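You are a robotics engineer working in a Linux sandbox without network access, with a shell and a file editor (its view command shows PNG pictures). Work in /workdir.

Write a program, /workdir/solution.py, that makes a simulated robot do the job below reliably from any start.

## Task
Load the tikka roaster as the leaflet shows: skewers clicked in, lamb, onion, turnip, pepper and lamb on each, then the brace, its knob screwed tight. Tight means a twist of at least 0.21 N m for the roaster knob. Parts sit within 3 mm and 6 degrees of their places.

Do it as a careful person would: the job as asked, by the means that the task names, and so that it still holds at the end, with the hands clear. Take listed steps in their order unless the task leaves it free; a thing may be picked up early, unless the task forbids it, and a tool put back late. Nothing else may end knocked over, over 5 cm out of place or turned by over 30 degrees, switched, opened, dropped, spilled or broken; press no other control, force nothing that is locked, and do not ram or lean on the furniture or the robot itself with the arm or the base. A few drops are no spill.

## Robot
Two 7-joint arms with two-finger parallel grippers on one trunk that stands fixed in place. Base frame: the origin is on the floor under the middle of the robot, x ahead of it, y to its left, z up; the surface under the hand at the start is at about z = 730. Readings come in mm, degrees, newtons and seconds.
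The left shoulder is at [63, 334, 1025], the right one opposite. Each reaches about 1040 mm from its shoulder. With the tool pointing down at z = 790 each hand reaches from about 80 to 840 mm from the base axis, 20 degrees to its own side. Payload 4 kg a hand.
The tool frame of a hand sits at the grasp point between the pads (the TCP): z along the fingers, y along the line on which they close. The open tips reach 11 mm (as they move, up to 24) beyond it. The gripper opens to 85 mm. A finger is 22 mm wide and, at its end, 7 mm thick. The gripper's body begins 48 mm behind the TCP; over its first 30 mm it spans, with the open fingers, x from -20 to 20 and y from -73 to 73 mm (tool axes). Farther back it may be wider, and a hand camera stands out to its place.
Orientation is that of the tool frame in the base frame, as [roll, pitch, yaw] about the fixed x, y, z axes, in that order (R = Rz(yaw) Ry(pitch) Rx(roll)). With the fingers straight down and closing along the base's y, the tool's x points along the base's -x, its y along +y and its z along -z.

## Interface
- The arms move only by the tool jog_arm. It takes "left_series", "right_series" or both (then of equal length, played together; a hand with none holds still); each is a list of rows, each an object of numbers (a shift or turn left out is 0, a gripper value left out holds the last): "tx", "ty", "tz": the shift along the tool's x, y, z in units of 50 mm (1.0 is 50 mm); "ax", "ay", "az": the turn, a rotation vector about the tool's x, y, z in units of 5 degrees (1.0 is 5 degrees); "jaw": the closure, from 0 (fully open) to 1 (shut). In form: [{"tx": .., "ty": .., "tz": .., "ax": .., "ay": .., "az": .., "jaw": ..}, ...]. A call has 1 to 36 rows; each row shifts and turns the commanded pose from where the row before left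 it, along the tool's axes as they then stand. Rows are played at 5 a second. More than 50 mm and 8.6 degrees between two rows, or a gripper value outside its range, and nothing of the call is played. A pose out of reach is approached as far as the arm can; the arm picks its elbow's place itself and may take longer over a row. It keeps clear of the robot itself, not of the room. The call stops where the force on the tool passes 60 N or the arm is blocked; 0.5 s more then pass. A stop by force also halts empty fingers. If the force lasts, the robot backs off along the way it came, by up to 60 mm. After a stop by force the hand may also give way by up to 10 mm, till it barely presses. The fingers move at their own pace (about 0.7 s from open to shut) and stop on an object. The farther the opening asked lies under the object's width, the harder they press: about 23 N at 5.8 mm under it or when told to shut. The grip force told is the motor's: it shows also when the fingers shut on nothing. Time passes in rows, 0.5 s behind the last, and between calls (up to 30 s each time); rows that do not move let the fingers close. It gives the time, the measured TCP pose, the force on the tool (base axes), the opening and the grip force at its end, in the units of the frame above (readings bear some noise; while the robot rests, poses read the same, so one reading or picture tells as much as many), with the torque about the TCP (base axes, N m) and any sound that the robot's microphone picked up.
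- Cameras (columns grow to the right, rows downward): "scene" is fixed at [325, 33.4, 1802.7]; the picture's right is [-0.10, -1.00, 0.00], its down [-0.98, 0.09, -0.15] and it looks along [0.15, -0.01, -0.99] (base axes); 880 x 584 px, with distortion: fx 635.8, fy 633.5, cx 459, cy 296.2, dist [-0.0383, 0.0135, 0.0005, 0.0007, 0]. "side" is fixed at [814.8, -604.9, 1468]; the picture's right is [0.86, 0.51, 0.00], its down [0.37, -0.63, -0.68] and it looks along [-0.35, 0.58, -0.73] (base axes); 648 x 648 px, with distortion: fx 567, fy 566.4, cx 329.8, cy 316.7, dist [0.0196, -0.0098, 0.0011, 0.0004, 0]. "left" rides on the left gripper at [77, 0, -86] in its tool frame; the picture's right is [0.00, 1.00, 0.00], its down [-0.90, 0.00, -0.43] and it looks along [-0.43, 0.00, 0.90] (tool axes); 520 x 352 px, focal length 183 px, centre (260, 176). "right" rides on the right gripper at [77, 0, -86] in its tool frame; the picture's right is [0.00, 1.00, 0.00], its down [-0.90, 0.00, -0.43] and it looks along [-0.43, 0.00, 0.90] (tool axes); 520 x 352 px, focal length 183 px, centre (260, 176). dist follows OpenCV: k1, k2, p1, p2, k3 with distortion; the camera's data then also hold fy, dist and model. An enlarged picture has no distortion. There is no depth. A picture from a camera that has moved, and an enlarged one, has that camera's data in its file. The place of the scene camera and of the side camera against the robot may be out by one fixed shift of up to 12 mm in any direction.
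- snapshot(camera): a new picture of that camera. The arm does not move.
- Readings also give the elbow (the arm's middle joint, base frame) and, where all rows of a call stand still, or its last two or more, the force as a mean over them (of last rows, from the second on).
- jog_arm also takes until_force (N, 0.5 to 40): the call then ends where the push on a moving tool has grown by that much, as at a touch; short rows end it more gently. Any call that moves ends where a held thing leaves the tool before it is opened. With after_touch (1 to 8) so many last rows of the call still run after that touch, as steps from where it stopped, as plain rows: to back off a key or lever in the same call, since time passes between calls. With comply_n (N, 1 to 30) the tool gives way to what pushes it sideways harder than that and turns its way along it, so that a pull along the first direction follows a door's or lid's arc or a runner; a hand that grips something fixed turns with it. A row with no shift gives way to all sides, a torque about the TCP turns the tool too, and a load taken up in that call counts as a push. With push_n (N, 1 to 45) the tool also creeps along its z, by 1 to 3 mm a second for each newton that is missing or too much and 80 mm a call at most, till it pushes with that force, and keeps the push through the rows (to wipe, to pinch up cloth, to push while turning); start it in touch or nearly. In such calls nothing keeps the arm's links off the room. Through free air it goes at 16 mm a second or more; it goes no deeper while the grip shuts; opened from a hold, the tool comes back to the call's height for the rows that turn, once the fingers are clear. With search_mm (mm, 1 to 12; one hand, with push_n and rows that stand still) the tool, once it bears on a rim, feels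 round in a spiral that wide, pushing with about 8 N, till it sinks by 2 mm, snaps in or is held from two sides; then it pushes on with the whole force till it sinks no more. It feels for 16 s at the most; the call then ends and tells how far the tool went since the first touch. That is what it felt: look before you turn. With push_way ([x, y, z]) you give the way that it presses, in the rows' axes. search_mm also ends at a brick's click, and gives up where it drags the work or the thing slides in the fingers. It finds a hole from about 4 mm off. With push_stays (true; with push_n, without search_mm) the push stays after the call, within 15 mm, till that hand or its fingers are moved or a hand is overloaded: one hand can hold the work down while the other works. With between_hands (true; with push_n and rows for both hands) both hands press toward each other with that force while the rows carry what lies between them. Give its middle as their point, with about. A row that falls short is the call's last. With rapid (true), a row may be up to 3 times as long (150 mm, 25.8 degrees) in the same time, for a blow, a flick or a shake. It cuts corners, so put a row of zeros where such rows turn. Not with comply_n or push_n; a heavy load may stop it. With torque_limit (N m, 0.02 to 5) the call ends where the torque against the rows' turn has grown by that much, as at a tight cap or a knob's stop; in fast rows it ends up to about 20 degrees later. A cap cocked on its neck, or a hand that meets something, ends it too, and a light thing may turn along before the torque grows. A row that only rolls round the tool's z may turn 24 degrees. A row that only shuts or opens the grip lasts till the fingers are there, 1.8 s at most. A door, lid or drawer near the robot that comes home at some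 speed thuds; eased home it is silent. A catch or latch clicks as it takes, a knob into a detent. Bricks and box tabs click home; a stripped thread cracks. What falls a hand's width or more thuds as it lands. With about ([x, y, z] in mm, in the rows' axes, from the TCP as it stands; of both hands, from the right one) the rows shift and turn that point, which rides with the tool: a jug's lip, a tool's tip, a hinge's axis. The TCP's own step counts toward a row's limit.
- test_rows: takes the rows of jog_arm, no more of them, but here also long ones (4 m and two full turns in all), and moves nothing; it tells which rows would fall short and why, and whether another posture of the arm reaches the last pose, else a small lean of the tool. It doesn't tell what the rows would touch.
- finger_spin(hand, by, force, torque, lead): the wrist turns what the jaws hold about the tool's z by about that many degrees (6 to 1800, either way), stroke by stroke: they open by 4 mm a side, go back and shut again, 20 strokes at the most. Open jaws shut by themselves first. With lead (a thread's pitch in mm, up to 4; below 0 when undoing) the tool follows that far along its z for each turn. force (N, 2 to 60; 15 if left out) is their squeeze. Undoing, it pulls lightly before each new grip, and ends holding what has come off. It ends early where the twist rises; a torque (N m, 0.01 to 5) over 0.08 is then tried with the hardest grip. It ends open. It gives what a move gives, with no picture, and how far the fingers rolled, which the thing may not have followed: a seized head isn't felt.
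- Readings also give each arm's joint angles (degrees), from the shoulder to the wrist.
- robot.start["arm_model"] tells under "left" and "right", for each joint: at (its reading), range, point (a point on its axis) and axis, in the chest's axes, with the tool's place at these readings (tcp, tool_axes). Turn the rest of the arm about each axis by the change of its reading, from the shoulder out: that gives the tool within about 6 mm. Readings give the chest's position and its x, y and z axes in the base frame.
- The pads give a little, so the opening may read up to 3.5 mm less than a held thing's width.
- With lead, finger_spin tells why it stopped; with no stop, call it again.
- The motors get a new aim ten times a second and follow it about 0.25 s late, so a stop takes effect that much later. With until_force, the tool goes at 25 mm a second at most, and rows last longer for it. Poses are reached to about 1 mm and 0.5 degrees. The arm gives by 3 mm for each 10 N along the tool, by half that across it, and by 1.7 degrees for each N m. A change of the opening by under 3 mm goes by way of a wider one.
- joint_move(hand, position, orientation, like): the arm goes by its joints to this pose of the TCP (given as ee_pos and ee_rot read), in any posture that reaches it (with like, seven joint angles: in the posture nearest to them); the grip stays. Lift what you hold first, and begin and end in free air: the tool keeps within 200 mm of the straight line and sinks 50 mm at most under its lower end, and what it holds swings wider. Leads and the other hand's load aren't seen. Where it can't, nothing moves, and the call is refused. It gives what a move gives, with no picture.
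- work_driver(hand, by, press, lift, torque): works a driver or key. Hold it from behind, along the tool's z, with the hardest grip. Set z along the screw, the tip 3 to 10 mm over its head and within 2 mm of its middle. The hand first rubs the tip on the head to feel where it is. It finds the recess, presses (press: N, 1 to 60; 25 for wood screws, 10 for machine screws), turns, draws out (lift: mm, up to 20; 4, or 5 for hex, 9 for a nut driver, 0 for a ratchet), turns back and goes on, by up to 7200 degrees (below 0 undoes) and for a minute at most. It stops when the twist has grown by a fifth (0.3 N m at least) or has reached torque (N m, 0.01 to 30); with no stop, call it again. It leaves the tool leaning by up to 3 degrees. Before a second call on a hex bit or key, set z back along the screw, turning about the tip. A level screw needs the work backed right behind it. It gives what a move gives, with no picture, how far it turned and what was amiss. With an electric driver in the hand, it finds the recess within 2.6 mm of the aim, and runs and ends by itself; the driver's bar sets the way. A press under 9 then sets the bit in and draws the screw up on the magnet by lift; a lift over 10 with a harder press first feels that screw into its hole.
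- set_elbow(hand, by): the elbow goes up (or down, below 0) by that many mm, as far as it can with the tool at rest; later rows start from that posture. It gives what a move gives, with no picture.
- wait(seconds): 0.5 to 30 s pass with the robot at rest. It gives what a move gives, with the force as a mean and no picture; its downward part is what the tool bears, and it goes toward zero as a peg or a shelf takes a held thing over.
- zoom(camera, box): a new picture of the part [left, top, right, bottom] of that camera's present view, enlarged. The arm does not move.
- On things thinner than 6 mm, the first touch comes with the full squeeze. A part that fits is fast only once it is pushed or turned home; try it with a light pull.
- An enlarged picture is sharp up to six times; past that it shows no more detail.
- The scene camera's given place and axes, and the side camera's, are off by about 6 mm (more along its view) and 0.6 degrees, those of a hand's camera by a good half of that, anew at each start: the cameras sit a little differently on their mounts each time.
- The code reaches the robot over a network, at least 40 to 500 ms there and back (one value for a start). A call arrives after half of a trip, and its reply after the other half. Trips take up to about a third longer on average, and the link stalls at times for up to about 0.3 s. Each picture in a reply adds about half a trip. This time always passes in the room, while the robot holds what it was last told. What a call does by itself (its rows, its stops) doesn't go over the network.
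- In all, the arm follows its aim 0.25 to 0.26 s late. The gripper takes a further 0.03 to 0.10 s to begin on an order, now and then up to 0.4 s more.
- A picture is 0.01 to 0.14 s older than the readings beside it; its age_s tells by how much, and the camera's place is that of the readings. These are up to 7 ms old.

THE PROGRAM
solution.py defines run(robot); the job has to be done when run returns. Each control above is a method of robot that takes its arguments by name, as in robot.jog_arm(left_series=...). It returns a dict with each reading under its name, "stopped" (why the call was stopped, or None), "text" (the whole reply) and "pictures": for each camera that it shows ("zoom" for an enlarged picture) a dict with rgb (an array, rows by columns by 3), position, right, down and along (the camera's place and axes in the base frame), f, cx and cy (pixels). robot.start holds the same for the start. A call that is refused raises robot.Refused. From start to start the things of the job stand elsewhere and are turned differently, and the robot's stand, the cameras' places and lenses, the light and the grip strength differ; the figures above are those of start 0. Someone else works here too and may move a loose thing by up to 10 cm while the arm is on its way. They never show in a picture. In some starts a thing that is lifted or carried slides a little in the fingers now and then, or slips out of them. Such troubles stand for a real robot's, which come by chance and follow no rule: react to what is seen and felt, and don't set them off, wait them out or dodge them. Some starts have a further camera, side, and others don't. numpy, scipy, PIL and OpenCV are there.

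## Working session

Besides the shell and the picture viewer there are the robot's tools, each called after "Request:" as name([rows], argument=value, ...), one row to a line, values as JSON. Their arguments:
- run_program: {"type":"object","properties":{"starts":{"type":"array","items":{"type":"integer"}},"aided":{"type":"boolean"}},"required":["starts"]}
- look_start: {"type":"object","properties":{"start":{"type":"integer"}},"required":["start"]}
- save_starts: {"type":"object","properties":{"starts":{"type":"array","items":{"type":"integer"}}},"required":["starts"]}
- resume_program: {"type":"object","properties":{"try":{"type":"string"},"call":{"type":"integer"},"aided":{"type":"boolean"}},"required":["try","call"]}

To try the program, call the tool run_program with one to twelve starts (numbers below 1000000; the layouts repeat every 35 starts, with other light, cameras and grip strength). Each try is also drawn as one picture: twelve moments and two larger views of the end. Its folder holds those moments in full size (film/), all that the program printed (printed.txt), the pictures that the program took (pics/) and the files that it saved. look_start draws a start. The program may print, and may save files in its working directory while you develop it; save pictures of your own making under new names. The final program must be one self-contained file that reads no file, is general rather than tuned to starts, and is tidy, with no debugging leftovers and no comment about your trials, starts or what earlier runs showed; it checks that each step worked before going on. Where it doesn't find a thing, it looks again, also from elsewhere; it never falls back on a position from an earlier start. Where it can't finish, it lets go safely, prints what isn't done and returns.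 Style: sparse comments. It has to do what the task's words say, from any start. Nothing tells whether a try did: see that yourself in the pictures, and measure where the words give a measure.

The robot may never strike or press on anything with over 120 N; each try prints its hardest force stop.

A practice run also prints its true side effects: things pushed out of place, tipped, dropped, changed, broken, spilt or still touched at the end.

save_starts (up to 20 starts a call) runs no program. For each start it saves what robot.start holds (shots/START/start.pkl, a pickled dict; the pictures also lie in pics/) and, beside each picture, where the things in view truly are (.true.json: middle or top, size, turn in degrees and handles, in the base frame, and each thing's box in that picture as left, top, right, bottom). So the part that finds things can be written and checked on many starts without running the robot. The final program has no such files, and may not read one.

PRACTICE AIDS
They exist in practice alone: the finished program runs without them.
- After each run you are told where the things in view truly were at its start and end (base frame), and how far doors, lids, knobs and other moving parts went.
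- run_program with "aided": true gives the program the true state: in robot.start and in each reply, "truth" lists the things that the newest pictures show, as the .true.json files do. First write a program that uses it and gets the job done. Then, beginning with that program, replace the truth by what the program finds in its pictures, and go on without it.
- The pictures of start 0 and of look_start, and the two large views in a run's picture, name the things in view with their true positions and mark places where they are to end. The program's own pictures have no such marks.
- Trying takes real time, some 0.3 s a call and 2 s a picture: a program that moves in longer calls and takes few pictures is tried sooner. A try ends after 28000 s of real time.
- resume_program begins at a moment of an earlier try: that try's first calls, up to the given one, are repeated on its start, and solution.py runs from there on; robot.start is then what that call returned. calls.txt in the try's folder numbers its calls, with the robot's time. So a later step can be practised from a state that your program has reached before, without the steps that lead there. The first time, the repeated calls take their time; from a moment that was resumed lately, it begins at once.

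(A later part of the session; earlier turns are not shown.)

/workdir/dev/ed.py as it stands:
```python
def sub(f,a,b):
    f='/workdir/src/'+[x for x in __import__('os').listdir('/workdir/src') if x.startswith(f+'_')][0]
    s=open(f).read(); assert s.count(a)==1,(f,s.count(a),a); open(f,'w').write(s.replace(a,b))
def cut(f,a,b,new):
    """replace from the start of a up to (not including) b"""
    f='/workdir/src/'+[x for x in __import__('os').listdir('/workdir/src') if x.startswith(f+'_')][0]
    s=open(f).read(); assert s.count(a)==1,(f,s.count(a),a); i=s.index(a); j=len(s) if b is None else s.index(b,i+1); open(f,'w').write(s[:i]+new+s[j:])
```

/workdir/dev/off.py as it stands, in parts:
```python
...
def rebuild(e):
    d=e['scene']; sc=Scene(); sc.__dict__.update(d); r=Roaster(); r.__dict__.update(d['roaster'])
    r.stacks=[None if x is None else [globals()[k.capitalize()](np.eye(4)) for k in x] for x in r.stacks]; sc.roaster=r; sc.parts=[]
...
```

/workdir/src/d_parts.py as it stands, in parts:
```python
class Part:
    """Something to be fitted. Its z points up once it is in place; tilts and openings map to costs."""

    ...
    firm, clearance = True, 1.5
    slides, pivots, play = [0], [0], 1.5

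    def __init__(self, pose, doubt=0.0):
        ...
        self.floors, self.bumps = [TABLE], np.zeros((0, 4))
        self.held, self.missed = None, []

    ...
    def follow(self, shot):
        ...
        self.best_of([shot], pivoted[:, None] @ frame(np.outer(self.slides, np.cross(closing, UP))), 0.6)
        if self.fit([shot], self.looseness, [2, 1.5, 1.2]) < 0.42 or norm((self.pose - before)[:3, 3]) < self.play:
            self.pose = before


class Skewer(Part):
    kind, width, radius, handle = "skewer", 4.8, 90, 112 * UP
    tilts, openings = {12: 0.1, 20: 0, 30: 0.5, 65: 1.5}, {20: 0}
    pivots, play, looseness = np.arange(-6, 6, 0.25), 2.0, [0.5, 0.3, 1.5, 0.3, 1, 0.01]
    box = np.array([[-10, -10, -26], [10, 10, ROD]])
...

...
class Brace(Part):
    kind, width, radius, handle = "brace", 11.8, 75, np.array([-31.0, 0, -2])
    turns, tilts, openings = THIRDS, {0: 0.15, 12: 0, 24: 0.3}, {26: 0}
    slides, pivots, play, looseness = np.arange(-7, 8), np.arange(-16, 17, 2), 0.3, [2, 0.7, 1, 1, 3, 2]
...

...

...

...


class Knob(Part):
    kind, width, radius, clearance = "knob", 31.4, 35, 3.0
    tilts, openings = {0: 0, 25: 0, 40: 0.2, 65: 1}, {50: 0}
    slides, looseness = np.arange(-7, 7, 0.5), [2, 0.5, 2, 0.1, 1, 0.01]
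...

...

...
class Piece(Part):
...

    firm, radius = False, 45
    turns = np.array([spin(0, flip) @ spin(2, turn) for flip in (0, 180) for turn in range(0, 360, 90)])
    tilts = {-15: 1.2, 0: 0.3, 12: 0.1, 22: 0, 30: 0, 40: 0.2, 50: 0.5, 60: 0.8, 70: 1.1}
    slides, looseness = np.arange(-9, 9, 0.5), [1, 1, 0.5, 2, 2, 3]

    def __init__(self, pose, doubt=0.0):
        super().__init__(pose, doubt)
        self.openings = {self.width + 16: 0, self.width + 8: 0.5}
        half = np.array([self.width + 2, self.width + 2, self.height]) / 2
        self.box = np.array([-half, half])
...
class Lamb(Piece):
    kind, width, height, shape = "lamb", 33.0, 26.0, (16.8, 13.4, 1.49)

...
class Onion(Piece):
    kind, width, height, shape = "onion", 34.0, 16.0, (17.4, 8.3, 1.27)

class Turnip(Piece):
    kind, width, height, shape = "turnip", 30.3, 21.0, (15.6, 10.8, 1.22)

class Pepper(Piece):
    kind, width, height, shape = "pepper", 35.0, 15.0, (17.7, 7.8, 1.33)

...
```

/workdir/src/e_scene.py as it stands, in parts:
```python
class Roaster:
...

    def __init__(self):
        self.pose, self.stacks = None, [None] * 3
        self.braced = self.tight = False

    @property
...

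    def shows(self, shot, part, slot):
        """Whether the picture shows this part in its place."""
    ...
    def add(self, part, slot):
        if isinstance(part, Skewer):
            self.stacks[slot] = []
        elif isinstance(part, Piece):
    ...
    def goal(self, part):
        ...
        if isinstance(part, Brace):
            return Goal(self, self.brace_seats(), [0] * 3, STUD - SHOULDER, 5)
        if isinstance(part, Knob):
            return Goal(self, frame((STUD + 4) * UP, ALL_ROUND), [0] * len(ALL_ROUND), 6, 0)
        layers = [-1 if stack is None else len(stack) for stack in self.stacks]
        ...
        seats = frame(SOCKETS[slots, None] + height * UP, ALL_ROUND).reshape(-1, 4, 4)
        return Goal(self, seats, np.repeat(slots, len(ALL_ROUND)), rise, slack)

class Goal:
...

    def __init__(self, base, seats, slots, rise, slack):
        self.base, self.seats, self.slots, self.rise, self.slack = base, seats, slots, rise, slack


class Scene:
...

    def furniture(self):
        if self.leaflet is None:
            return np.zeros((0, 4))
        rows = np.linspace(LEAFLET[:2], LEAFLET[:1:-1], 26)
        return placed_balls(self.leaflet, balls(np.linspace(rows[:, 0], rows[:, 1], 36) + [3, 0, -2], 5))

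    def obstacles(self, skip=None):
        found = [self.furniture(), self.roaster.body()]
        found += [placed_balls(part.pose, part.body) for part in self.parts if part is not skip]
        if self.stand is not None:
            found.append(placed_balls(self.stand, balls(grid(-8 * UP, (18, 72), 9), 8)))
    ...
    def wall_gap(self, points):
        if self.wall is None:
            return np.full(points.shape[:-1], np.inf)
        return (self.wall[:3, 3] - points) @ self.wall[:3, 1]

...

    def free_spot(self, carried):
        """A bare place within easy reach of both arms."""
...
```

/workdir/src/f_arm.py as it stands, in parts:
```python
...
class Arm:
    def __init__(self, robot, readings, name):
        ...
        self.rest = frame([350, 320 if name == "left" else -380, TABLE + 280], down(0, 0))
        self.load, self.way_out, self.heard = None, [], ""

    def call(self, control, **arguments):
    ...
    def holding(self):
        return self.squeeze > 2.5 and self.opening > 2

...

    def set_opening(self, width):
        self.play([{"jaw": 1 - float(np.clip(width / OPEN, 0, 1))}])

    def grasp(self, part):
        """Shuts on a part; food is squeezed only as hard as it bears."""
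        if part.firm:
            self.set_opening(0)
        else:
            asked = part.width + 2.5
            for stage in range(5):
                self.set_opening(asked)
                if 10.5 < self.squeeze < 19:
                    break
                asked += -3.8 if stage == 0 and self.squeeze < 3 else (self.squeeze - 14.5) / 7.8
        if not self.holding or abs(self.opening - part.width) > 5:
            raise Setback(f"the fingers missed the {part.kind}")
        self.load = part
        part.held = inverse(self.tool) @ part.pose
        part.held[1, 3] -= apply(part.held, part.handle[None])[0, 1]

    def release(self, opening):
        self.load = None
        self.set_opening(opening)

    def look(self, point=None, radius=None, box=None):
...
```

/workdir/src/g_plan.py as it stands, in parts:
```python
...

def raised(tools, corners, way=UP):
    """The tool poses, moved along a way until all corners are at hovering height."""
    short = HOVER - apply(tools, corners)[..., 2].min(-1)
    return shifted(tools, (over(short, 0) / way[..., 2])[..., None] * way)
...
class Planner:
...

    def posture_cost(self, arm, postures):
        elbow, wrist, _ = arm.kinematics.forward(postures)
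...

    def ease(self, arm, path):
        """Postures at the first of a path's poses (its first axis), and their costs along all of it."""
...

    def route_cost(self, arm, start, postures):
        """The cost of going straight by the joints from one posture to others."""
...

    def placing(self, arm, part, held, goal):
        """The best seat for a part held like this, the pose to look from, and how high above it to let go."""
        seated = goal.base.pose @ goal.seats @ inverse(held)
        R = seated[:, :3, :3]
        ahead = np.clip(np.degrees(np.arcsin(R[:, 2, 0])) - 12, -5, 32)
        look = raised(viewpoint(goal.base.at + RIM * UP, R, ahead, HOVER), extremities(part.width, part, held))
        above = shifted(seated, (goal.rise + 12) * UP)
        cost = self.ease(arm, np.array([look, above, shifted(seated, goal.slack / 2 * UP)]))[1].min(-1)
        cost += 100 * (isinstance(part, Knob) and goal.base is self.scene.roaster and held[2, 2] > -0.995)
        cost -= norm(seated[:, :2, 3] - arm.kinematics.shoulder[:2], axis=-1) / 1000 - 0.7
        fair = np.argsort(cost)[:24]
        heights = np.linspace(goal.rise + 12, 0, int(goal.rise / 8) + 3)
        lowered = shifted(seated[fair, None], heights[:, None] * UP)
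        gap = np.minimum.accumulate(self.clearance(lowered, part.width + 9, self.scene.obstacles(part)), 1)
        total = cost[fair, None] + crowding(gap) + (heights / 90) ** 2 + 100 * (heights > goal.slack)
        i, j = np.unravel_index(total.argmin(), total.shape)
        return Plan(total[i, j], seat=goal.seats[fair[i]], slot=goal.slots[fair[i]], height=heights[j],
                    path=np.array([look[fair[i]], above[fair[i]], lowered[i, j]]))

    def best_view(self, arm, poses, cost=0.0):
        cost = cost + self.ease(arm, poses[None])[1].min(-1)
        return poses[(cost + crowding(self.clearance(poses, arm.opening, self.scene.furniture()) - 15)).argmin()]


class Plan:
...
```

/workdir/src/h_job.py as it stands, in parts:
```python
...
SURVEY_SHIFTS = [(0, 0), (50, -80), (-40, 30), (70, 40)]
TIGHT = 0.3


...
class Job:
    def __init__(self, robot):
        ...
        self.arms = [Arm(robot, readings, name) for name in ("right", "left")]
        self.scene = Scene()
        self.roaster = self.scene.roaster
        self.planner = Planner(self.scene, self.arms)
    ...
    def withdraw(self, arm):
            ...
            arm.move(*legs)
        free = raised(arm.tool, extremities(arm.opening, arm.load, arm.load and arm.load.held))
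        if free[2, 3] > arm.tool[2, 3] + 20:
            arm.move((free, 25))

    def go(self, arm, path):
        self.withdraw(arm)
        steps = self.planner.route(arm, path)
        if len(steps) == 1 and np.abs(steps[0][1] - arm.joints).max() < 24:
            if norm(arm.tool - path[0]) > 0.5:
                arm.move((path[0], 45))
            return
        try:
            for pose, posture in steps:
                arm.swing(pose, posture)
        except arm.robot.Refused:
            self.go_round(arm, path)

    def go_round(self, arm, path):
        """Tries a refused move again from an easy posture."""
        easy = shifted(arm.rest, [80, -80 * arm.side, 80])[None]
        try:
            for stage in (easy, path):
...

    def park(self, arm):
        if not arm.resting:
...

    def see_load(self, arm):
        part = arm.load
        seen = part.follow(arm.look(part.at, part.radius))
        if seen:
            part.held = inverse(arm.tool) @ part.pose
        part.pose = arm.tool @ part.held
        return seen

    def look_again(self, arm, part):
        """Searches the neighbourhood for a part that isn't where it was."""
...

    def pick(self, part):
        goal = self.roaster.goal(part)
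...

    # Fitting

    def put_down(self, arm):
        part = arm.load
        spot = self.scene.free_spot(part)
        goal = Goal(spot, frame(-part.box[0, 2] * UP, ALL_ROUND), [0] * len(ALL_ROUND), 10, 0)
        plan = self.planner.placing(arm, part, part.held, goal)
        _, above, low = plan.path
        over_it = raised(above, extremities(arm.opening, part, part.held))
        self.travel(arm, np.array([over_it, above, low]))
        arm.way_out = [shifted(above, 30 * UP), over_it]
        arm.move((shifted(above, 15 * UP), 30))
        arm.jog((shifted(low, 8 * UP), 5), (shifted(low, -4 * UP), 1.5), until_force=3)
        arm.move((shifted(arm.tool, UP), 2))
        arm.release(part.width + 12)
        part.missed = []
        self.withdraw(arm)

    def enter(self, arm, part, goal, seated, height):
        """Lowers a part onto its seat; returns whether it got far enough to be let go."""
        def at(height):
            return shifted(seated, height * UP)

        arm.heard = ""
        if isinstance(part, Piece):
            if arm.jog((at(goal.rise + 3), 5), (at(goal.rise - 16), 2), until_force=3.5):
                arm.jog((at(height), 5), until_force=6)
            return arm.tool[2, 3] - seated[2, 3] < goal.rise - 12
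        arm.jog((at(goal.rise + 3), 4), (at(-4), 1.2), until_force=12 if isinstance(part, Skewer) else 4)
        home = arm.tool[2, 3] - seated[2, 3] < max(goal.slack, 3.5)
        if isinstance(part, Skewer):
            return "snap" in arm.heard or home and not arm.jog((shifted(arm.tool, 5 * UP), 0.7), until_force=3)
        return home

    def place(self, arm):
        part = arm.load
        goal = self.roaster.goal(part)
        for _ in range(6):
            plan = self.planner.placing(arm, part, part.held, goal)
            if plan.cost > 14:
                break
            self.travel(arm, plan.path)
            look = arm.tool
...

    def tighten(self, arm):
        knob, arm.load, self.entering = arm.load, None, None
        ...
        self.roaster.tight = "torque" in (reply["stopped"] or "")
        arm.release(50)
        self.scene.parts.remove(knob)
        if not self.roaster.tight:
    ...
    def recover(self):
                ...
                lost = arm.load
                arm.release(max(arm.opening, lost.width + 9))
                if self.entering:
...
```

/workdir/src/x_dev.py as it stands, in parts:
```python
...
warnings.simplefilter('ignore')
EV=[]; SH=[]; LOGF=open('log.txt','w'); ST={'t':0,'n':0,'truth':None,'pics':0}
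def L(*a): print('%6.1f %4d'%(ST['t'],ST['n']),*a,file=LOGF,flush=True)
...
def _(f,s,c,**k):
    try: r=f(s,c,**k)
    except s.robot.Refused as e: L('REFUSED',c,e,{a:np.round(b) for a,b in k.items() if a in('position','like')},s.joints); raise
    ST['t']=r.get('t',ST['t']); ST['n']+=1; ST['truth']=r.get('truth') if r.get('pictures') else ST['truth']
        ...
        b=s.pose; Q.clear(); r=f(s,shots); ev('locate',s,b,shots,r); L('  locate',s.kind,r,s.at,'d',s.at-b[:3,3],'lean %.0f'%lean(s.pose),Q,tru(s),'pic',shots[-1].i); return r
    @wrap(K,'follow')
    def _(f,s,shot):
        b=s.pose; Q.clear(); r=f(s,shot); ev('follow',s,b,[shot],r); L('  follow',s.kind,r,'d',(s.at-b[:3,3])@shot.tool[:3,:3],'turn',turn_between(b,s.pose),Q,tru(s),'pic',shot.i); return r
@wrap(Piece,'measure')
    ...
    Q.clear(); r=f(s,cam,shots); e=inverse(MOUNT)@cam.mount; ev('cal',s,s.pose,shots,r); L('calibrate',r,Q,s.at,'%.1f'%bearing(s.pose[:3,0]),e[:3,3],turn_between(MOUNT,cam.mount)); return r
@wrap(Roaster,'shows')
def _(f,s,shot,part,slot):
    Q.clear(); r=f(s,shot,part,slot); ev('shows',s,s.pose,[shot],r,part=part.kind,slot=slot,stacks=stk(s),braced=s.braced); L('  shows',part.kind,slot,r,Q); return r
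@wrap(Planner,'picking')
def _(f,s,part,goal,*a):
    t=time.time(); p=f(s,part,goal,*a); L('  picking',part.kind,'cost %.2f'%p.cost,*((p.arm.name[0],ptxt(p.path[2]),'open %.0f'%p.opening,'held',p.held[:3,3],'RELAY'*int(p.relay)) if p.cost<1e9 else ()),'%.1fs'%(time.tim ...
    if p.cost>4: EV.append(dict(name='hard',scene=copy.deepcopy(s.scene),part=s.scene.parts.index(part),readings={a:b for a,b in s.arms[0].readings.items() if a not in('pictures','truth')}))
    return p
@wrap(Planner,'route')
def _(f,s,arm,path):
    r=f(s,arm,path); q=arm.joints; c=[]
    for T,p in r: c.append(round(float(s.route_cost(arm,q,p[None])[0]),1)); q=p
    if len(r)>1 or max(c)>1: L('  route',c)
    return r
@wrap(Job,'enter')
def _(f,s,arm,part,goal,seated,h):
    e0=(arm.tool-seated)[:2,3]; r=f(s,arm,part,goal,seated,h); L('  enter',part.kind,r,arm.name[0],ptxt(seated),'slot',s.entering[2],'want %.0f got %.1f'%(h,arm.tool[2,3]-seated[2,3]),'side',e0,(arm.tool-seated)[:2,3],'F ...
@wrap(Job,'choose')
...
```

```bash
cd /workdir/dev; python - <<'E'
from ed import *
sub('d',"[2, 1.5, 1.2]) < 0.42 or","[2, 1.5, 1.2]) < self.clear or")
sub('d',"    slides, pivots, play = [0], [0], 1.5\n","    skews, slides, pivots, play, clear = [], [0], [0], 1.5, 0.45\n")
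sub('d',"    pivots, play, looseness = np.arange(-6, 6, 0.25), 2.0, [","    pivots, play, clear, looseness = np.arange(-6, 6, 0.25), 2.0, 0.6, [")
sub('d',"    slides, looseness = np.arange(-9, 9, 0.5), [","    skews, slides, looseness = [-30, -15, 15, 30, 45], np.arange(-9, 9, 0.5), [")
sub('d',"tilts and openings map to costs.","tilts and margins (of the opening) map to costs.")
sub('d',"tilts, openings = {12: 0.1, 20: 0, 30: 0.5, 65: 1.5}, {20: 0}","tilts, margins = {12: 0.1, 20: 0, 30: 0.5, 65: 1.5}, {15: 0}")
sub('d',"turns, tilts, openings = THIRDS, {0: 0.15, 12: 0, 24: 0.3}, {26: 0}","turns, tilts, margins = THIRDS, {0: 0.15, 12: 0, 24: 0.3, 40: 1}, {14: 0}")
sub('d',"tilts, openings = {0: 0, 25: 0, 40: 0.2, 65: 1}, {50: 0}","tilts, margins = {0: 0, 25: 0, 40: 0.2, 65: 1}, {18: 0, 9: 0.5}")
sub('d',"        self.openings = {self.width + 16: 0, self.width + 8: 0.5}\n","")
sub('d',"    firm, radius = False, 45\n","    firm, radius, margins = False, 45, {16: 0, 8: 0.5}\n")
sub('d',"        self.held, self.missed = None, []","        self.held, self.origin, self.missed = None, None, []")
sub('d','''kind, width, height, shape = "lamb", 33.0, 26.0, (16.8, 13.4, 1.49)''','''kind, width, height, shape, pinch = "lamb", 33.0, 26.0, (16.8, 13.4, 1.49), 4.5''')
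sub('d','''kind, width, height, shape = "onion", 34.0, 16.0, (17.4, 8.3, 1.27)''','''kind, width, height, shape, pinch = "onion", 34.0, 16.0, (17.4, 8.3, 1.27), 2.9''')
sub('d','''kind, width, height, shape = "turnip", 30.3, 21.0, (15.6, 10.8, 1.22)''','''kind, width, height, shape, pinch = "turnip", 30.3, 21.0, (15.6, 10.8, 1.22), 3.0''')
sub('d','''kind, width, height, shape = "pepper", 35.0, 15.0, (17.7, 7.8, 1.33)''','''kind, width, height, shape, pinch = "pepper", 35.0, 15.0, (17.7, 7.8, 1.33), 3.8''')

# scene
cut('e','''    def furniture(self):''','''    def obstacles''','''    def furniture(self):
        """The leaflet's wedge: its face and its two sides."""
        if self.leaflet is None:
            return np.zeros((0, 4))
        edges = np.linspace(LEAFLET[:2], LEAFLET[:1:-1], 26)
        face = balls(np.linspace(edges[:, 0], edges[:, 1], 36), 5)
        sides = [column(top * [1, 1, 0], top, 5, 14) for top in edges[::2].reshape(-1, 3)]
        return placed_balls(self.leaflet, np.vstack([face, *sides]) * [1, 0.985, 1, 1] + [3, 0, -2, 0])

''')
sub('e','''        if self.wall is None:
            return np.full(points.shape[:-1], np.inf)
''','')
sub('e','''    def __init__(self):
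        self.roaster, self.parts = Roaster(), []
        self.wall = self.leaflet = self.stand = self.puck = self.bare = None
''','''    def __init__(self, wall):
        self.roaster, self.parts, self.wall = Roaster(), [], wall
        self.leaflet = self.stand = self.puck = self.bare = None
''')
cut('e','''    def free_spot(self, carried):''',None,'''    def resting_place(self, part):
        """Where a part can be put down: its stand, or a bare place within easy reach of both arms."""
        if part.origin is not None:
            return Goal(Part(part.origin), frame(R=part.turns), 30, 0)
        points, bare = self.bare
        nearest = cKDTree(self.obstacles(part)[:, :2]).query(points[..., :2])[0]
        score = np.minimum(nearest, 110) - 0.15 * norm(points[..., :2] - [430, 30], axis=-1)
        score -= 400 * (1 - spread_over(bare, disc(10)))
        spot = points[np.unravel_index(score.argmax(), score.shape)]
        return Goal(Part(frame(spot)), frame(-part.box[0, 2] * UP, ALL_ROUND), 20, 0)
''')
sub('e','''    def __init__(self, base, seats, slots, rise, slack):
        self.base, self.seats, self.slots, self.rise, self.slack = base, seats, slots, rise, slack
''','''    def __init__(self, base, seats, rise, slack):
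        self.base, self.seats, self.rise, self.slack = base, seats, rise, slack
        self.costs = np.zeros(len(seats))

    def shun(self, seat):
        self.costs += 2 * (norm(self.seats - seat, axis=(1, 2)) < 0.8)
''')
sub('e',"Goal(self, self.brace_seats(), [0] * 3, STUD - SHOULDER, 5)","Goal(self, self.brace_seats(), STUD - SHOULDER, 5)")
sub('e',"ALL_ROUND), [0] * len(ALL_ROUND), 6, 0)","ALL_ROUND), 6, 0)")
sub('e',"Goal(self, seats, np.repeat(slots, len(ALL_ROUND)), rise, slack)","Goal(self, seats, rise, slack)")
cut('e','''    def shows(self, shot, part, slot):''','''        if isinstance(part, Skewer):
            self.stacks''','''    def add(self, part, seat):
        slot = norm(SOCKETS - seat[:3, 3], axis=1).argmin()
''')

# arm
cut('f','''    def grasp(self, part):''','''    def release(''','''    def grasp(self, part):
        """Shuts on a part; food is squeezed only as hard as it bears."""
        held = inverse(self.tool) @ part.pose
        span = part.span(held)
        if part.firm:
            self.set_opening(0)
        else:
            asked = span - part.pinch
            self.set_opening(span + 3, asked)
            for _ in range(4):
                if 8 < self.squeeze < 21 or asked < part.width - 7:
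                    break
                asked += -3.1 if self.squeeze < 2.5 else (self.squeeze - 14) / 5.5
                self.set_opening(asked)
        if self.squeeze < 5 or not part.width - 4 < self.opening < span + 5:
            raise Setback(f"the fingers missed the {part.kind}")
        held[1, 3] -= apply(held, part.handle[None])[0, 1]
        self.load, part.held = part, held

''')
sub('f','''    def set_opening(self, width):
        self.play([{"jaw": 1 - float(np.clip(width / OPEN, 0, 1))}])
''','''    def set_opening(self, *widths):
        self.play([{"jaw": 1 - float(np.clip(width / OPEN, 0, 1))} for width in widths] + [{}])
''')
sub('f',"return self.squeeze > 2.5 and self.opening > 2","return self.squeeze > 1.8 and self.opening > 2")
sub('f','''        self.load, self.way_out, self.heard = None, [], ""
''','''        self.parked = apply(self.rest, np.array([[0, 0, 0], [0, 0, -150], [0, 0, -310], [-150, 0, -370]]))
        self.load, self.way_out, self.heard = None, [], ""
''')

# planner
sub('g','''def raised(tools, corners, way=UP):
    """The tool poses, moved along a way until all corners are at hovering height."""
    short = HOVER - apply''','''def raised(tools, corners, way=UP, level=HOVER):
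    """The tool poses, moved along a way until all corners are above a level."""
    short = level - apply''')
cut('g','''    def posture_cost(self''','''    def ease(''','''    def other_arm_gap(self, arm, wrist, tools):
        other = self.arms[self.arms[0] is arm]
        hand = np.linspace(tools[..., :3, 3], wrist, 3)
        return norm(hand[..., None, :] - other.parked, axis=-1).min((0, -1))

    def posture_cost(self, arm, postures):
        elbow, wrist, tools = arm.kinematics.forward(postures)
        elbow_gap = self.scene.wall_gap(elbow)
        terms = [over(140, elbow_gap) / 40 + over(100, elbow_gap) / 8, over(90, self.scene.wall_gap(wrist)) / 15,
                 over(170, elbow[..., 1] * arm.side) / 80, over(220, wrist[..., 0]) / 50,
                 over(225, self.other_arm_gap(arm, wrist, tools)) / 12, postures[..., 5] < 0]
        return arm.kinematics.strain(postures) + sum(term ** 2 for term in terms)

''')
cut('g','''    def route_cost(self''','''    def placing(''','''    def route_cost(self, arm, start, end):
        """The cost of going straight by the joints between postures."""
        on_way = np.linspace(*np.broadcast_arrays(start, end), 13)
        elbow, wrist, tools = arm.kinematics.forward(on_way)
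        corners = apply(tools, extremities(arm.opening, arm.load, arm.load and arm.load.held))
        at = tools[..., :3, 3]
        terms = [over(SAFE, corners[..., 2].min(-1)) / 8, over(np.minimum(at[0], at[-1])[..., 2] - at[..., 2], 35) / 8,
                 over(norm(at - between(at[0], at[-1], 13), axis=-1), 130) / 30]
        for room in (self.scene.wall_gap(corners).min(-1), self.scene.wall_gap(elbow) - 80,
                     self.scene.wall_gap(wrist) - 55, self.other_arm_gap(arm, wrist, tools) - 190, at[..., 0] - 175,
                     gaps(tools, hand_boxes(arm.opening), self.scene.furniture()[::3])):
            terms.append(over(np.minimum(np.minimum(room[0], room[-1]), FAR), room) / 6)
        return sum(term ** 2 for term in terms).max(0) + np.abs(end - start).max(-1) / 400

    def stations(self, arm):
        """Easy postures in the open to pass through, with their costs."""
        at = grid(np.array([490, 150 * arm.side, HOVER + 150]), (70, 70), 140)
        poses = frame(at[:, :, None, None], down(np.arange(0, 360, 45)[:, None], np.array([0, 25])))
        postures = arm.kinematics.postures(poses)[..., ::2, :].reshape(-1, 7)
        cost = self.posture_cost(arm, postures)
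        fair = np.flatnonzero(cost < 2)
        fair = fair[::len(fair) // 120 + 1]
        return postures[fair], cost[fair] + 0.3

    def route(self, arm, path, roundabout=False):
        """Postures that lead to the start of a path, by way of one or two in the open if need be."""
        ends, end_cost = self.ease(arm, path)
        fair = np.argsort(end_cost)[:5]
        ends, end_cost = ends[fair], end_cost[fair]
        direct = end_cost + self.route_cost(arm, arm.joints, ends) + 100 * roundabout
        routes = [(direct.min(), [ends[direct.argmin()]])]
        if direct.min() > end_cost[0] + 1:
            stops, cost = self.stations(arm)
            there = cost + self.route_cost(arm, arm.joints, stops)
            onward = cost[:, None] + end_cost + self.route_cost(arm, stops[:, None], ends)
            end, onward = ends[onward.argmin(1)], onward.min(1)
            i = (there + onward - cost).argmin()
            routes.append((there[i] + onward[i] - cost[i], [stops[i], end[i]]))
            first, last = np.argsort(there)[:10], np.argsort(onward)[:10]
            total = there[first, None] + self.route_cost(arm, stops[first, None], stops[last]) + onward[last]
            i, j = np.unravel_index(total.argmin(), total.shape)
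            routes.append((total[i, j], [stops[first[i]], stops[last[j]], end[last[j]]]))
        return min(routes, key=lambda route: route[0])[1]

    def grips(self, part, skew):
        """Ways to take a part: the opening, the paths (hover, near, grip), the part in the hand, and the costs."""
        poses = part.pose @ frame(R=part.turns)
        R = poses[:, None, :3, :3] @ down(skew, np.array(list(part.tilts), float))
        turn, tilt, floor = np.nonzero(((R[..., 2, 2] < -0.45) & (np.abs(R[..., 2, 1]) < 0.62))[..., None]
                                       & np.ones(len(part.floors), bool))
        if not len(turn):
            return
        poses, R, floors = poses[turn], R[turn, tilt], np.array(part.floors)[floor] + part.clearance
        handle = apply(poses, part.handle[None])[:, 0]
        across = np.clip(-12 * R[:, 2, 0], -6, 6) * (not part.firm)
        span = part.span(frame(R=spin(2, skew)))
        obstacles = self.scene.obstacles(part)
        for margin, cost in part.margins.items():
            opening = span + margin
            lowest = -11 * np.abs(R[:, 2, 0]) - across * R[:, 2, 0] - (opening / 2 + 6) * np.abs(R[:, 2, 1])
            depth = np.maximum(fingertip(span) + (floors - handle[:, 2] - lowest) / -R[:, 2, 2], 8)
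            grip = frame(handle - across[:, None] * R[..., 0] - depth[:, None] * R[..., 2], R)
            held = inverse(grip) @ poses
            near = shifted(grip, 48 * unit(UP - R[:, 2, 1:2] * R[..., 1]))
            cost = cost + np.array(list(part.tilts.values()))[tilt] + (skew != 0) * (1.5 + abs(skew) / 60)
            cost += (over(depth, 21) / 2.5) ** 2 + (R[:, 2, 1] / 0.35) ** 2
            cost += crowding(self.clearance(between(near, grip, 4), opening, obstacles).min(0))
            cost += np.minimum((over(1, gaps(grip, hand_boxes(opening), part.bumps)) / 2.5) ** 2, 4)
            for missed in part.missed:
                cost += 3 * (R[..., 1] @ missed[:3, 1]) ** 4 * np.maximum(R[..., 2] @ missed[:3, 2], 0) ** 4
            fair = np.flatnonzero(cost < 20)
            for way in (np.broadcast_to(UP, (len(fair), 3)), -R[fair, :, 2]) if len(fair) else ():
                hover = raised(near[fair], extremities(opening, part, held[fair]), way)
                rising = between(hover, near[fair], 9)
                gap = np.minimum(self.clearance(rising, opening + 10, obstacles),
                                 gaps(rising @ held[fair], part.box[None], obstacles)).min(0)
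                yield opening, np.array([hover, near[fair], grip[fair]]), held[fair], cost[fair] + crowding(gap) / 2

    def options(self, part, skew, keen):
        for opening, paths, held, cost in self.grips(part, skew):
            for arm in self.arms:
                turn = norm(paths[0, :, :3, :3] - arm.tool[:3, :3], axis=(1, 2))
                total = cost + self.ease(arm, paths)[1].min(-1) + keen * (2 if arm.resting else np.minimum(2 * turn, 1))
                for i in np.flatnonzero(total < 25):
                    yield Plan(total[i], arm=arm, opening=opening, path=paths[:, i], held=held[i])

    def picking(self, part, goal, keen=0.2):
        """The best arm and grip for a part; relay tells that it has to be put down on the way.
        keen is what it costs to turn a hand, or to call on one that rests."""
        best, known = Plan(np.inf), {}
        for skew in [0, *part.skews]:
            for plan in sorted(self.options(part, skew, keen), key=lambda plan: plan.cost):
                if plan.cost >= best.cost:
                    break
                tilt = round(float(np.degrees(np.arctan2(plan.held[0, 2], -plan.held[2, 2]))))
                if (plan.arm, tilt) not in known:
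                    known[plan.arm, tilt] = self.placing(plan.arm, part, plan.held, goal).cost
                onward = known[plan.arm, tilt]
                plan.relay = onward > 5
                plan.cost += min(onward, 5)
                best = min(best, plan, key=lambda plan: plan.cost)
            if best.cost < 2.5 and not skew:
                break
        return best

''')
cut('g','''    def placing(''','''    def best_view''','''    def placing(self, arm, part, held, goal):
        """The best seat for a part held like this, the way there (look, over, above, low), and the height to let go."""
        seated = goal.base.pose @ goal.seats @ inverse(held)
        R, span = seated[:, :3, :3], part.span(held)
        corners = extremities(span, part, held)
        ahead = np.clip(np.degrees(np.arcsin(R[:, 2, 0])) - 12, -5, 32)
        look = raised(viewpoint(goal.base.at + RIM * UP, R, ahead, HOVER), corners)
        above = shifted(seated, (goal.rise + 12) * UP)
        way = np.array([look, raised(above, corners, level=SAFE + 5), above, shifted(seated, goal.slack / 2 * UP)])
        cost = goal.costs + self.ease(arm, way)[1].min(-1)
        cost += 100 * (isinstance(part, Knob) and goal.base is self.scene.roaster and held[2, 2] > -0.995)
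        cost -= norm(seated[:, :2, 3] - arm.kinematics.shoulder[:2], axis=-1) / 1000 - 0.7
        fair = np.argsort(cost)[:24]
        obstacles = self.scene.obstacles(part)
        cost = cost[fair] + crowding(self.clearance(between(way[0, fair], way[1, fair], 3), span, obstacles).min(0) - 8)
        heights = np.linspace(goal.rise + 12, 0, int(goal.rise / 8) + 3)
        lowered = shifted(seated[fair, None], heights[:, None] * UP)
        gap = np.minimum.accumulate(self.clearance(lowered, span + 9, obstacles), 1)
        total = cost[:, None] + crowding(gap) + (heights / 90) ** 2 + 100 * (heights > goal.slack)
        i, j = np.unravel_index(total.argmin(), total.shape)
        path = np.array([*way[:3, fair[i]], lowered[i, j]])
        return Plan(total[i, j], seat=goal.seats[fair[i]], height=heights[j], path=path)

''')

# job
sub('h',"        self.scene = Scene()\n","        self.scene = Scene(wall=frame(self.arms[1].kinematics.shoulder + [0, 150, 0]))\n")
cut('h','''    def go(self, arm, path):''','''    def park(''','''    def go(self, arm, path):
        self.withdraw(arm)
        for roundabout in (False, True, True):
            *stops, end = self.planner.route(arm, path, roundabout)
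            try:
                for posture in stops:
                    arm.swing(arm.kinematics.forward(posture)[2], posture)
                if np.abs(end - arm.joints).max() > 24:
                    arm.swing(path[0], end)
                elif norm(arm.tool - path[0]) > 0.5:
                    arm.move((path[0], 45))
                return
            except arm.robot.Refused:
                continue
        raise Setback(f"the {arm.name} arm found no way")

''')
cut('h','''    def see_load(self''','''    def look_again''','''    def see_load(self, arm):
        part = arm.load
        part.follow(arm.look(part.at, part.radius))
        part.held = inverse(arm.tool) @ part.pose

''')
cut('h','''    def pick(self, part):''','''    # Fitting''','''    def plan_pick(self, part, keen):
        plan = self.planner.picking(part, self.roaster.goal(part), keen)
        if plan.cost > 16:
            part.doubt += 0.3
            raise Setback(f"there is no safe grip on the {part.kind}")
        return plan

    def pick(self, part):
        plan = self.plan_pick(part, 0.2)
        try:
            shots = self.examine(plan, part)
            self.locate(plan.arm, part, shots)
            plan = self.plan_pick(part, 0.5)
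            for _ in range(2):
                arm = plan.arm
                self.travel(arm, plan.path)
                arm.way_out = [plan.path[1], plan.path[0]]
                arm.move((plan.path[1], 35), opening=plan.opening)
                shots.append(arm.look(part.at, part.radius))
                self.locate(arm, part, shots)
                plan = self.plan_pick(part, 3)
                if plan.arm is arm and norm(turn_between(arm.tool, plan.path[1])) < 18:
                    self.take(arm, part, plan)
                    return plan
            raise Setback(f"the way the {part.kind} lies is unclear")
        except Setback:
            if part in self.scene.parts and plan.arm.load is None:
                part.missed.append(plan.path[2])
            raise

    def take(self, arm, part, plan):
        _, near, grip = plan.path
        out = unit((near - grip)[:3, 3])
        if norm((arm.tool - near)[:3, 3]) > 2 or abs(arm.opening - plan.opening) > 3:
            arm.move((near, 10), opening=plan.opening)
        on_floor = isinstance(part, Brace)
        free = arm.jog((shifted(grip, 28 * out), 5), until_force=4) and arm.jog((shifted(grip, 5 * out), 4), until_force=4)
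        if not (free and arm.jog((shifted(grip, -5 * on_floor * out), 1.5), until_force=3.5)):
            if (arm.tool - grip)[:3, 3] @ out > 4:
                raise Setback(f"a finger met something beside the {part.kind}")
            arm.move((shifted(arm.tool, (fingertip(part.width) - fingertip(plan.opening) + 0.4) * out), 2))
        part.pose = grip @ plan.held
        if isinstance(part, (Skewer, Brace)) and part.at[2] > BOARD + 8 and lean(part.pose) < 10:
            part.origin = part.pose
            self.scene.puck = part.pose if on_floor else None
        try:
            arm.grasp(part)
        except Setback:
            arm.set_opening(plan.opening)
            raise
        self.withdraw(arm)

''')
cut('h','''    def put_down(self''','''    def tighten(''','''    def put_down(self, arm):
        part = arm.load
        plan = self.planner.placing(arm, part, part.held, self.scene.resting_place(part))
        _, over_it, above, low = plan.path
        self.travel(arm, plan.path[1:])
        arm.way_out = [above, over_it]
        arm.move((above, 30))
        arm.align(above)
        arm.jog((shifted(low, 8 * UP), 5), (shifted(low, -4 * UP), 1.5), until_force=3.5)
        arm.move((shifted(arm.tool, UP), 2))
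        arm.release(12)
        part.missed = []
        self.withdraw(arm)

    def enter(self, arm, part, goal, seated, height):
        """Lowers a part onto its seat; returns whether it got far enough to be let go."""
        def at(height):
            return shifted(seated, height * UP)

        arm.heard = ""
        if isinstance(part, Piece):
            if arm.jog((at(goal.rise + 3), 5), (at(goal.rise - 16), 2), until_force=4):
                arm.jog((at(height), 5), until_force=6)
            return arm.tool[2, 3] - seated[2, 3] < goal.rise - 11
        arm.jog((at(goal.rise + 3), 4), (at(-10), 1.2), until_force=12 if isinstance(part, Skewer) else 4)
        home = arm.tool[2, 3] - seated[2, 3] < max(goal.slack, 3.5 if isinstance(part, Skewer) else 1)
        if isinstance(part, Skewer):
            return "snap" in arm.heard or home and not arm.jog((shifted(arm.tool, 7 * UP), 0.7), until_force=3)
        return home

    def bring(self, arm, plan, goal, by_sight, nudge):
        """Carries the load to just above its seat; returns the tool's pose at the seat, or None if the roaster moved."""
        part = arm.load
        self.travel(arm, plan.path)
        if by_sight:
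            self.see_load(arm)
        for last in (False, True):
            if self.see_roaster(arm) is None:
                return None
            seated = self.roaster.pose @ plan.seat @ inverse(part.held)
            seated = shifted(seated, nudge * unit(np.cross(UP, seated[:3, 1])))
            above = shifted(seated, (goal.rise + 12) * UP)
            arm.way_out = [above, raised(above, extremities(arm.opening, part, part.held), level=SAFE + 5)]
            if not last:
                arm.move((arm.way_out[1], 35), (above, 25))
        arm.align(above)
        return seated

    def place(self, arm):
        part = arm.load
        goal, gripped, misses = self.roaster.goal(part), part.held, 0
        for _ in range(len(NUDGES) + 3):
            part.held = gripped
            plan = self.planner.placing(arm, part, gripped, goal)
            if plan.cost > 14 or misses == len(NUDGES):
                break
            try:
                seated = self.bring(arm, plan, goal, misses != 1, NUDGES[misses])
            except Setback:
                if not arm.holding:
                    raise
                goal.shun(plan.seat)
                continue
            if seated is None:
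                continue
            self.entering = arm, part, plan
            if self.enter(arm, part, goal, seated, plan.height):
                if isinstance(part, Knob):
                    return self.tighten(arm)
                arm.release(9)
                if not self.confirm():
                    raise Setback(f"the {part.kind} doesn't show in its place")
                return
            print(f"The {part.kind} didn't go in; looking again.")
            self.withdraw(arm)
            self.entering, misses = None, misses + 1
        raise Setback(f"the {part.kind} couldn't be fitted from this grip")

    def confirm(self):
        """Looks whether the part last brought to the roaster sits there."""
        (arm, part, plan), self.entering = self.entering, None
        self.scene.parts.remove(part)
        self.withdraw(arm)
        arm.move((plan.path[0], 40), opening=70)
        for _ in range(2):
            shot = self.see_roaster(arm)
            part.pose = self.roaster.pose @ plan.seat
            if shot and part.shows(shot):
                self.roaster.add(part, plan.seat)
                return True
        return False

''')
sub('h',"        arm.release(50)\n","        arm.set_opening(50)\n")
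sub('h',"arm.release(max(arm.opening, lost.width + 9))","arm.release(12)")
sub('f','''    def release(self, opening):
        self.load = None
        self.set_opening(opening)
''','''    def release(self, margin):
        opening, self.load = max(self.opening, self.load.width, 11) + margin, None
        self.set_opening(opening)
''')
sub('h','''        free = raised(arm.tool, extremities(arm.opening, arm.load, arm.load and arm.load.held))
        if free[2, 3] > arm.tool[2, 3] + 20:''','''        free = raised(arm.tool, extremities(arm.opening, arm.load, arm.load and arm.load.held))
        if free[2, 3] > arm.tool[2, 3] + 15:''')
sub('h',"TIGHT = 0.3\n","NUDGES = [0, 0, 0, 2.5, -2.5, 5, -5]\nTIGHT = 0.3\n")

# harness
sub('x','''    @wrap(K,'follow')
    def _(f,s,shot):
        b=s.pose; Q.clear(); r=f(s,shot); ev('follow',s,b,[shot],r); L('  follow',s.kind,r,''','''@wrap(Part,'follow')
def _(f,s,shot):
        b=s.pose; Q.clear(); r=f(s,shot); ev('follow',s,b,[shot],r); L('  follow',s.kind,'SLID'*int(s.pose is not b),''')
cut('x',"@wrap(Roaster,'shows')","@wrap(Planner,'picking')",'''@wrap(Job,'confirm')
def _(f,s):
    part=s.entering[1]; Q.clear(); r=f(s); L('  confirm',part.kind,r,Q[-2:],'pic',len(SH)-1); EV.append(dict(name='confirm',kind=type(part).__name__,after=part.pose,shots=[len(SH)-1],res=r)); return r
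''')
cut('x',"@wrap(Planner,'route')","@wrap(Job,'enter')",'''@wrap(Planner,'route')
def _(f,s,arm,path,*a):
    t=time.time(); r=f(s,arm,path,*a); q=arm.joints; c=[]
    for p in r: c.append(round(float(s.route_cost(arm,q,p[None])[0]),1)); q=p
    if len(r)>1 or max(c)>1.5: L('  route',c,'end %.1f'%s.posture_cost(arm,q),arm.joints.round(),q.round(),'%.1fs'%(time.time()-t))
    return r
''')
sub('x',"'slot',s.entering[2],","")
sub('x',"'held',p.held[:3,3],","'held',p.held[:3,3],'skew %.0f'%((bearing(p.held[1,:3])+45)%90-45),")
sub('x',"    try: r=f(s,c,**k)\n","    if ST['t']>LIMIT: raise TimeoutError\n    try: r=f(s,c,**k)\n")
sub('x',"EV=[]; SH=[];","LIMIT=1700; EV=[]; SH=[];")
E
sed -i "s/sc=Scene();/sc=Scene(None);/" off.py
cat > s5.py <<'E'
from off import *
for R in runs(sys.argv[1]):
    seen=[]
    for e in R.EV:
        if e['name']!='hard': continue
        sc,arms,P,part=rebuild(e)
        if any(norm(part.at-a)<10 for a in seen): continue
        seen.append(part.at); part.missed=[]; t=time.time(); p=P.picking(part,sc.roaster.goal(part)); t1=time.time()
        print(R.name,part.kind,part.at.round(),'lean %.0f cost %.1f'%(lean(part.pose),p.cost),*((p.arm.name,ptxt(p.path[2]),'skew %.0f'%((bearing(p.held[1,:3])+45)%90-45),p.relay,len(P.route(p.arm,p.path))) if p.cost<99 else ()),'%.1fs %.1fs'%(t1-t,time.time()-t1))
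E
export OMP_NUM_THREADS=1 OPENBLAS_NUM_THREADS=1; python s5.py 017
```

```text
3 lamb [546. 122. 747.] lean 90 cost 17.2 left [539. 130. 764.] h130 t-50 skew 0 False 1 5.1s 0.0s
8 onion [ 840. -266.  738.] lean 0 cost 3.3 right [ 837. -268.  756.] h43 t30 skew -30 False 1 10.0s 0.0s
16 lamb [553. 450. 743.] lean 0 cost 5.3 left [555. 447. 756.] h129 t40 skew 0 False 1 3.4s 0.0s
21 lamb [714. 410. 743.] lean 0 cost 5.0 left [713. 409. 757.] h50 t30 skew -0 False 1 5.3s 0.0s
25 lamb [880. 290. 743.] lean 0 cost 3.6 left [877. 291. 756.] h-13 t40 skew -15 False 2 8.7s 0.3s
26 lamb [730. 442. 743.] lean 0 cost 3.4 left [729. 441. 757.] h47 t30 skew 15 False 1 1.5s 0.0s
26 turnip [ 876. -254.  740.] lean 0 cost 3.8 right [ 872. -257.  756.] h42 t40 skew -30 False 1 9.2s 0.0s
```

```bash
cd /workdir; ls; ls src dev runs | head -150; wc -l src/*; cat build.sh
```

```text
__pycache__
build.sh
dev
pics
runs
shots
solution.py
src
start0
v
dev:
c0.py
ed.py
fake.py
fit0.py
fit1.py
fit2.py
k0.py
k1.py
last.sh
lib0.py
off.py
s1.py
s2.py
s3.py
s4.py
s5.py
s6.py
s7.py
s8.py
s9.py
sum.py
t1.py
t2.py
t3.py
t4.py
t5.py
t6.py
t7.py
t8.py
t_cal.py
truthtab.py
util.py
x_collect.py

runs:
003_start3
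004_start3
005_start3
006_start3
007_start3
008_start3
009_start3
010_start3
011_start3
012_start3
013_start35
013_start40
013_start44
013_start57
014_start109
014_start125
014_start36
014_start46
014_start49
014_start66
014_start67
014_start69
014_start72
014_start76
014_start82
014_start85
015_start13
015_start16
015_start3
015_start7
016_start3
016_start7
017_start10
017_start13
017_start16
017_start18
017_start21
017_start24
017_start25
017_start26
017_start29
017_start3
017_start7
017_start8

src:
a_core.py
b_shot.py
c_things.py
d_parts.py
e_scene.py
f_arm.py
g_plan.py
h_job.py
x_dev.py
  106 src/a_core.py
  242 src/b_shot.py
   94 src/c_things.py
  328 src/d_parts.py
  184 src/e_scene.py
  144 src/f_arm.py
  222 src/g_plan.py
  398 src/h_job.py
  115 src/x_dev.py
 1833 total
#!/bin/bash
# build.sh [dev [extra python]]
cd /workdir; cat src/[a-w]_*.py > solution.py
if [ "$1" = dev ]; then cat src/x_dev.py >> solution.py; echo "$2" >> solution.py; fi
python -m py_compile solution.py && wc -l solution.py
```

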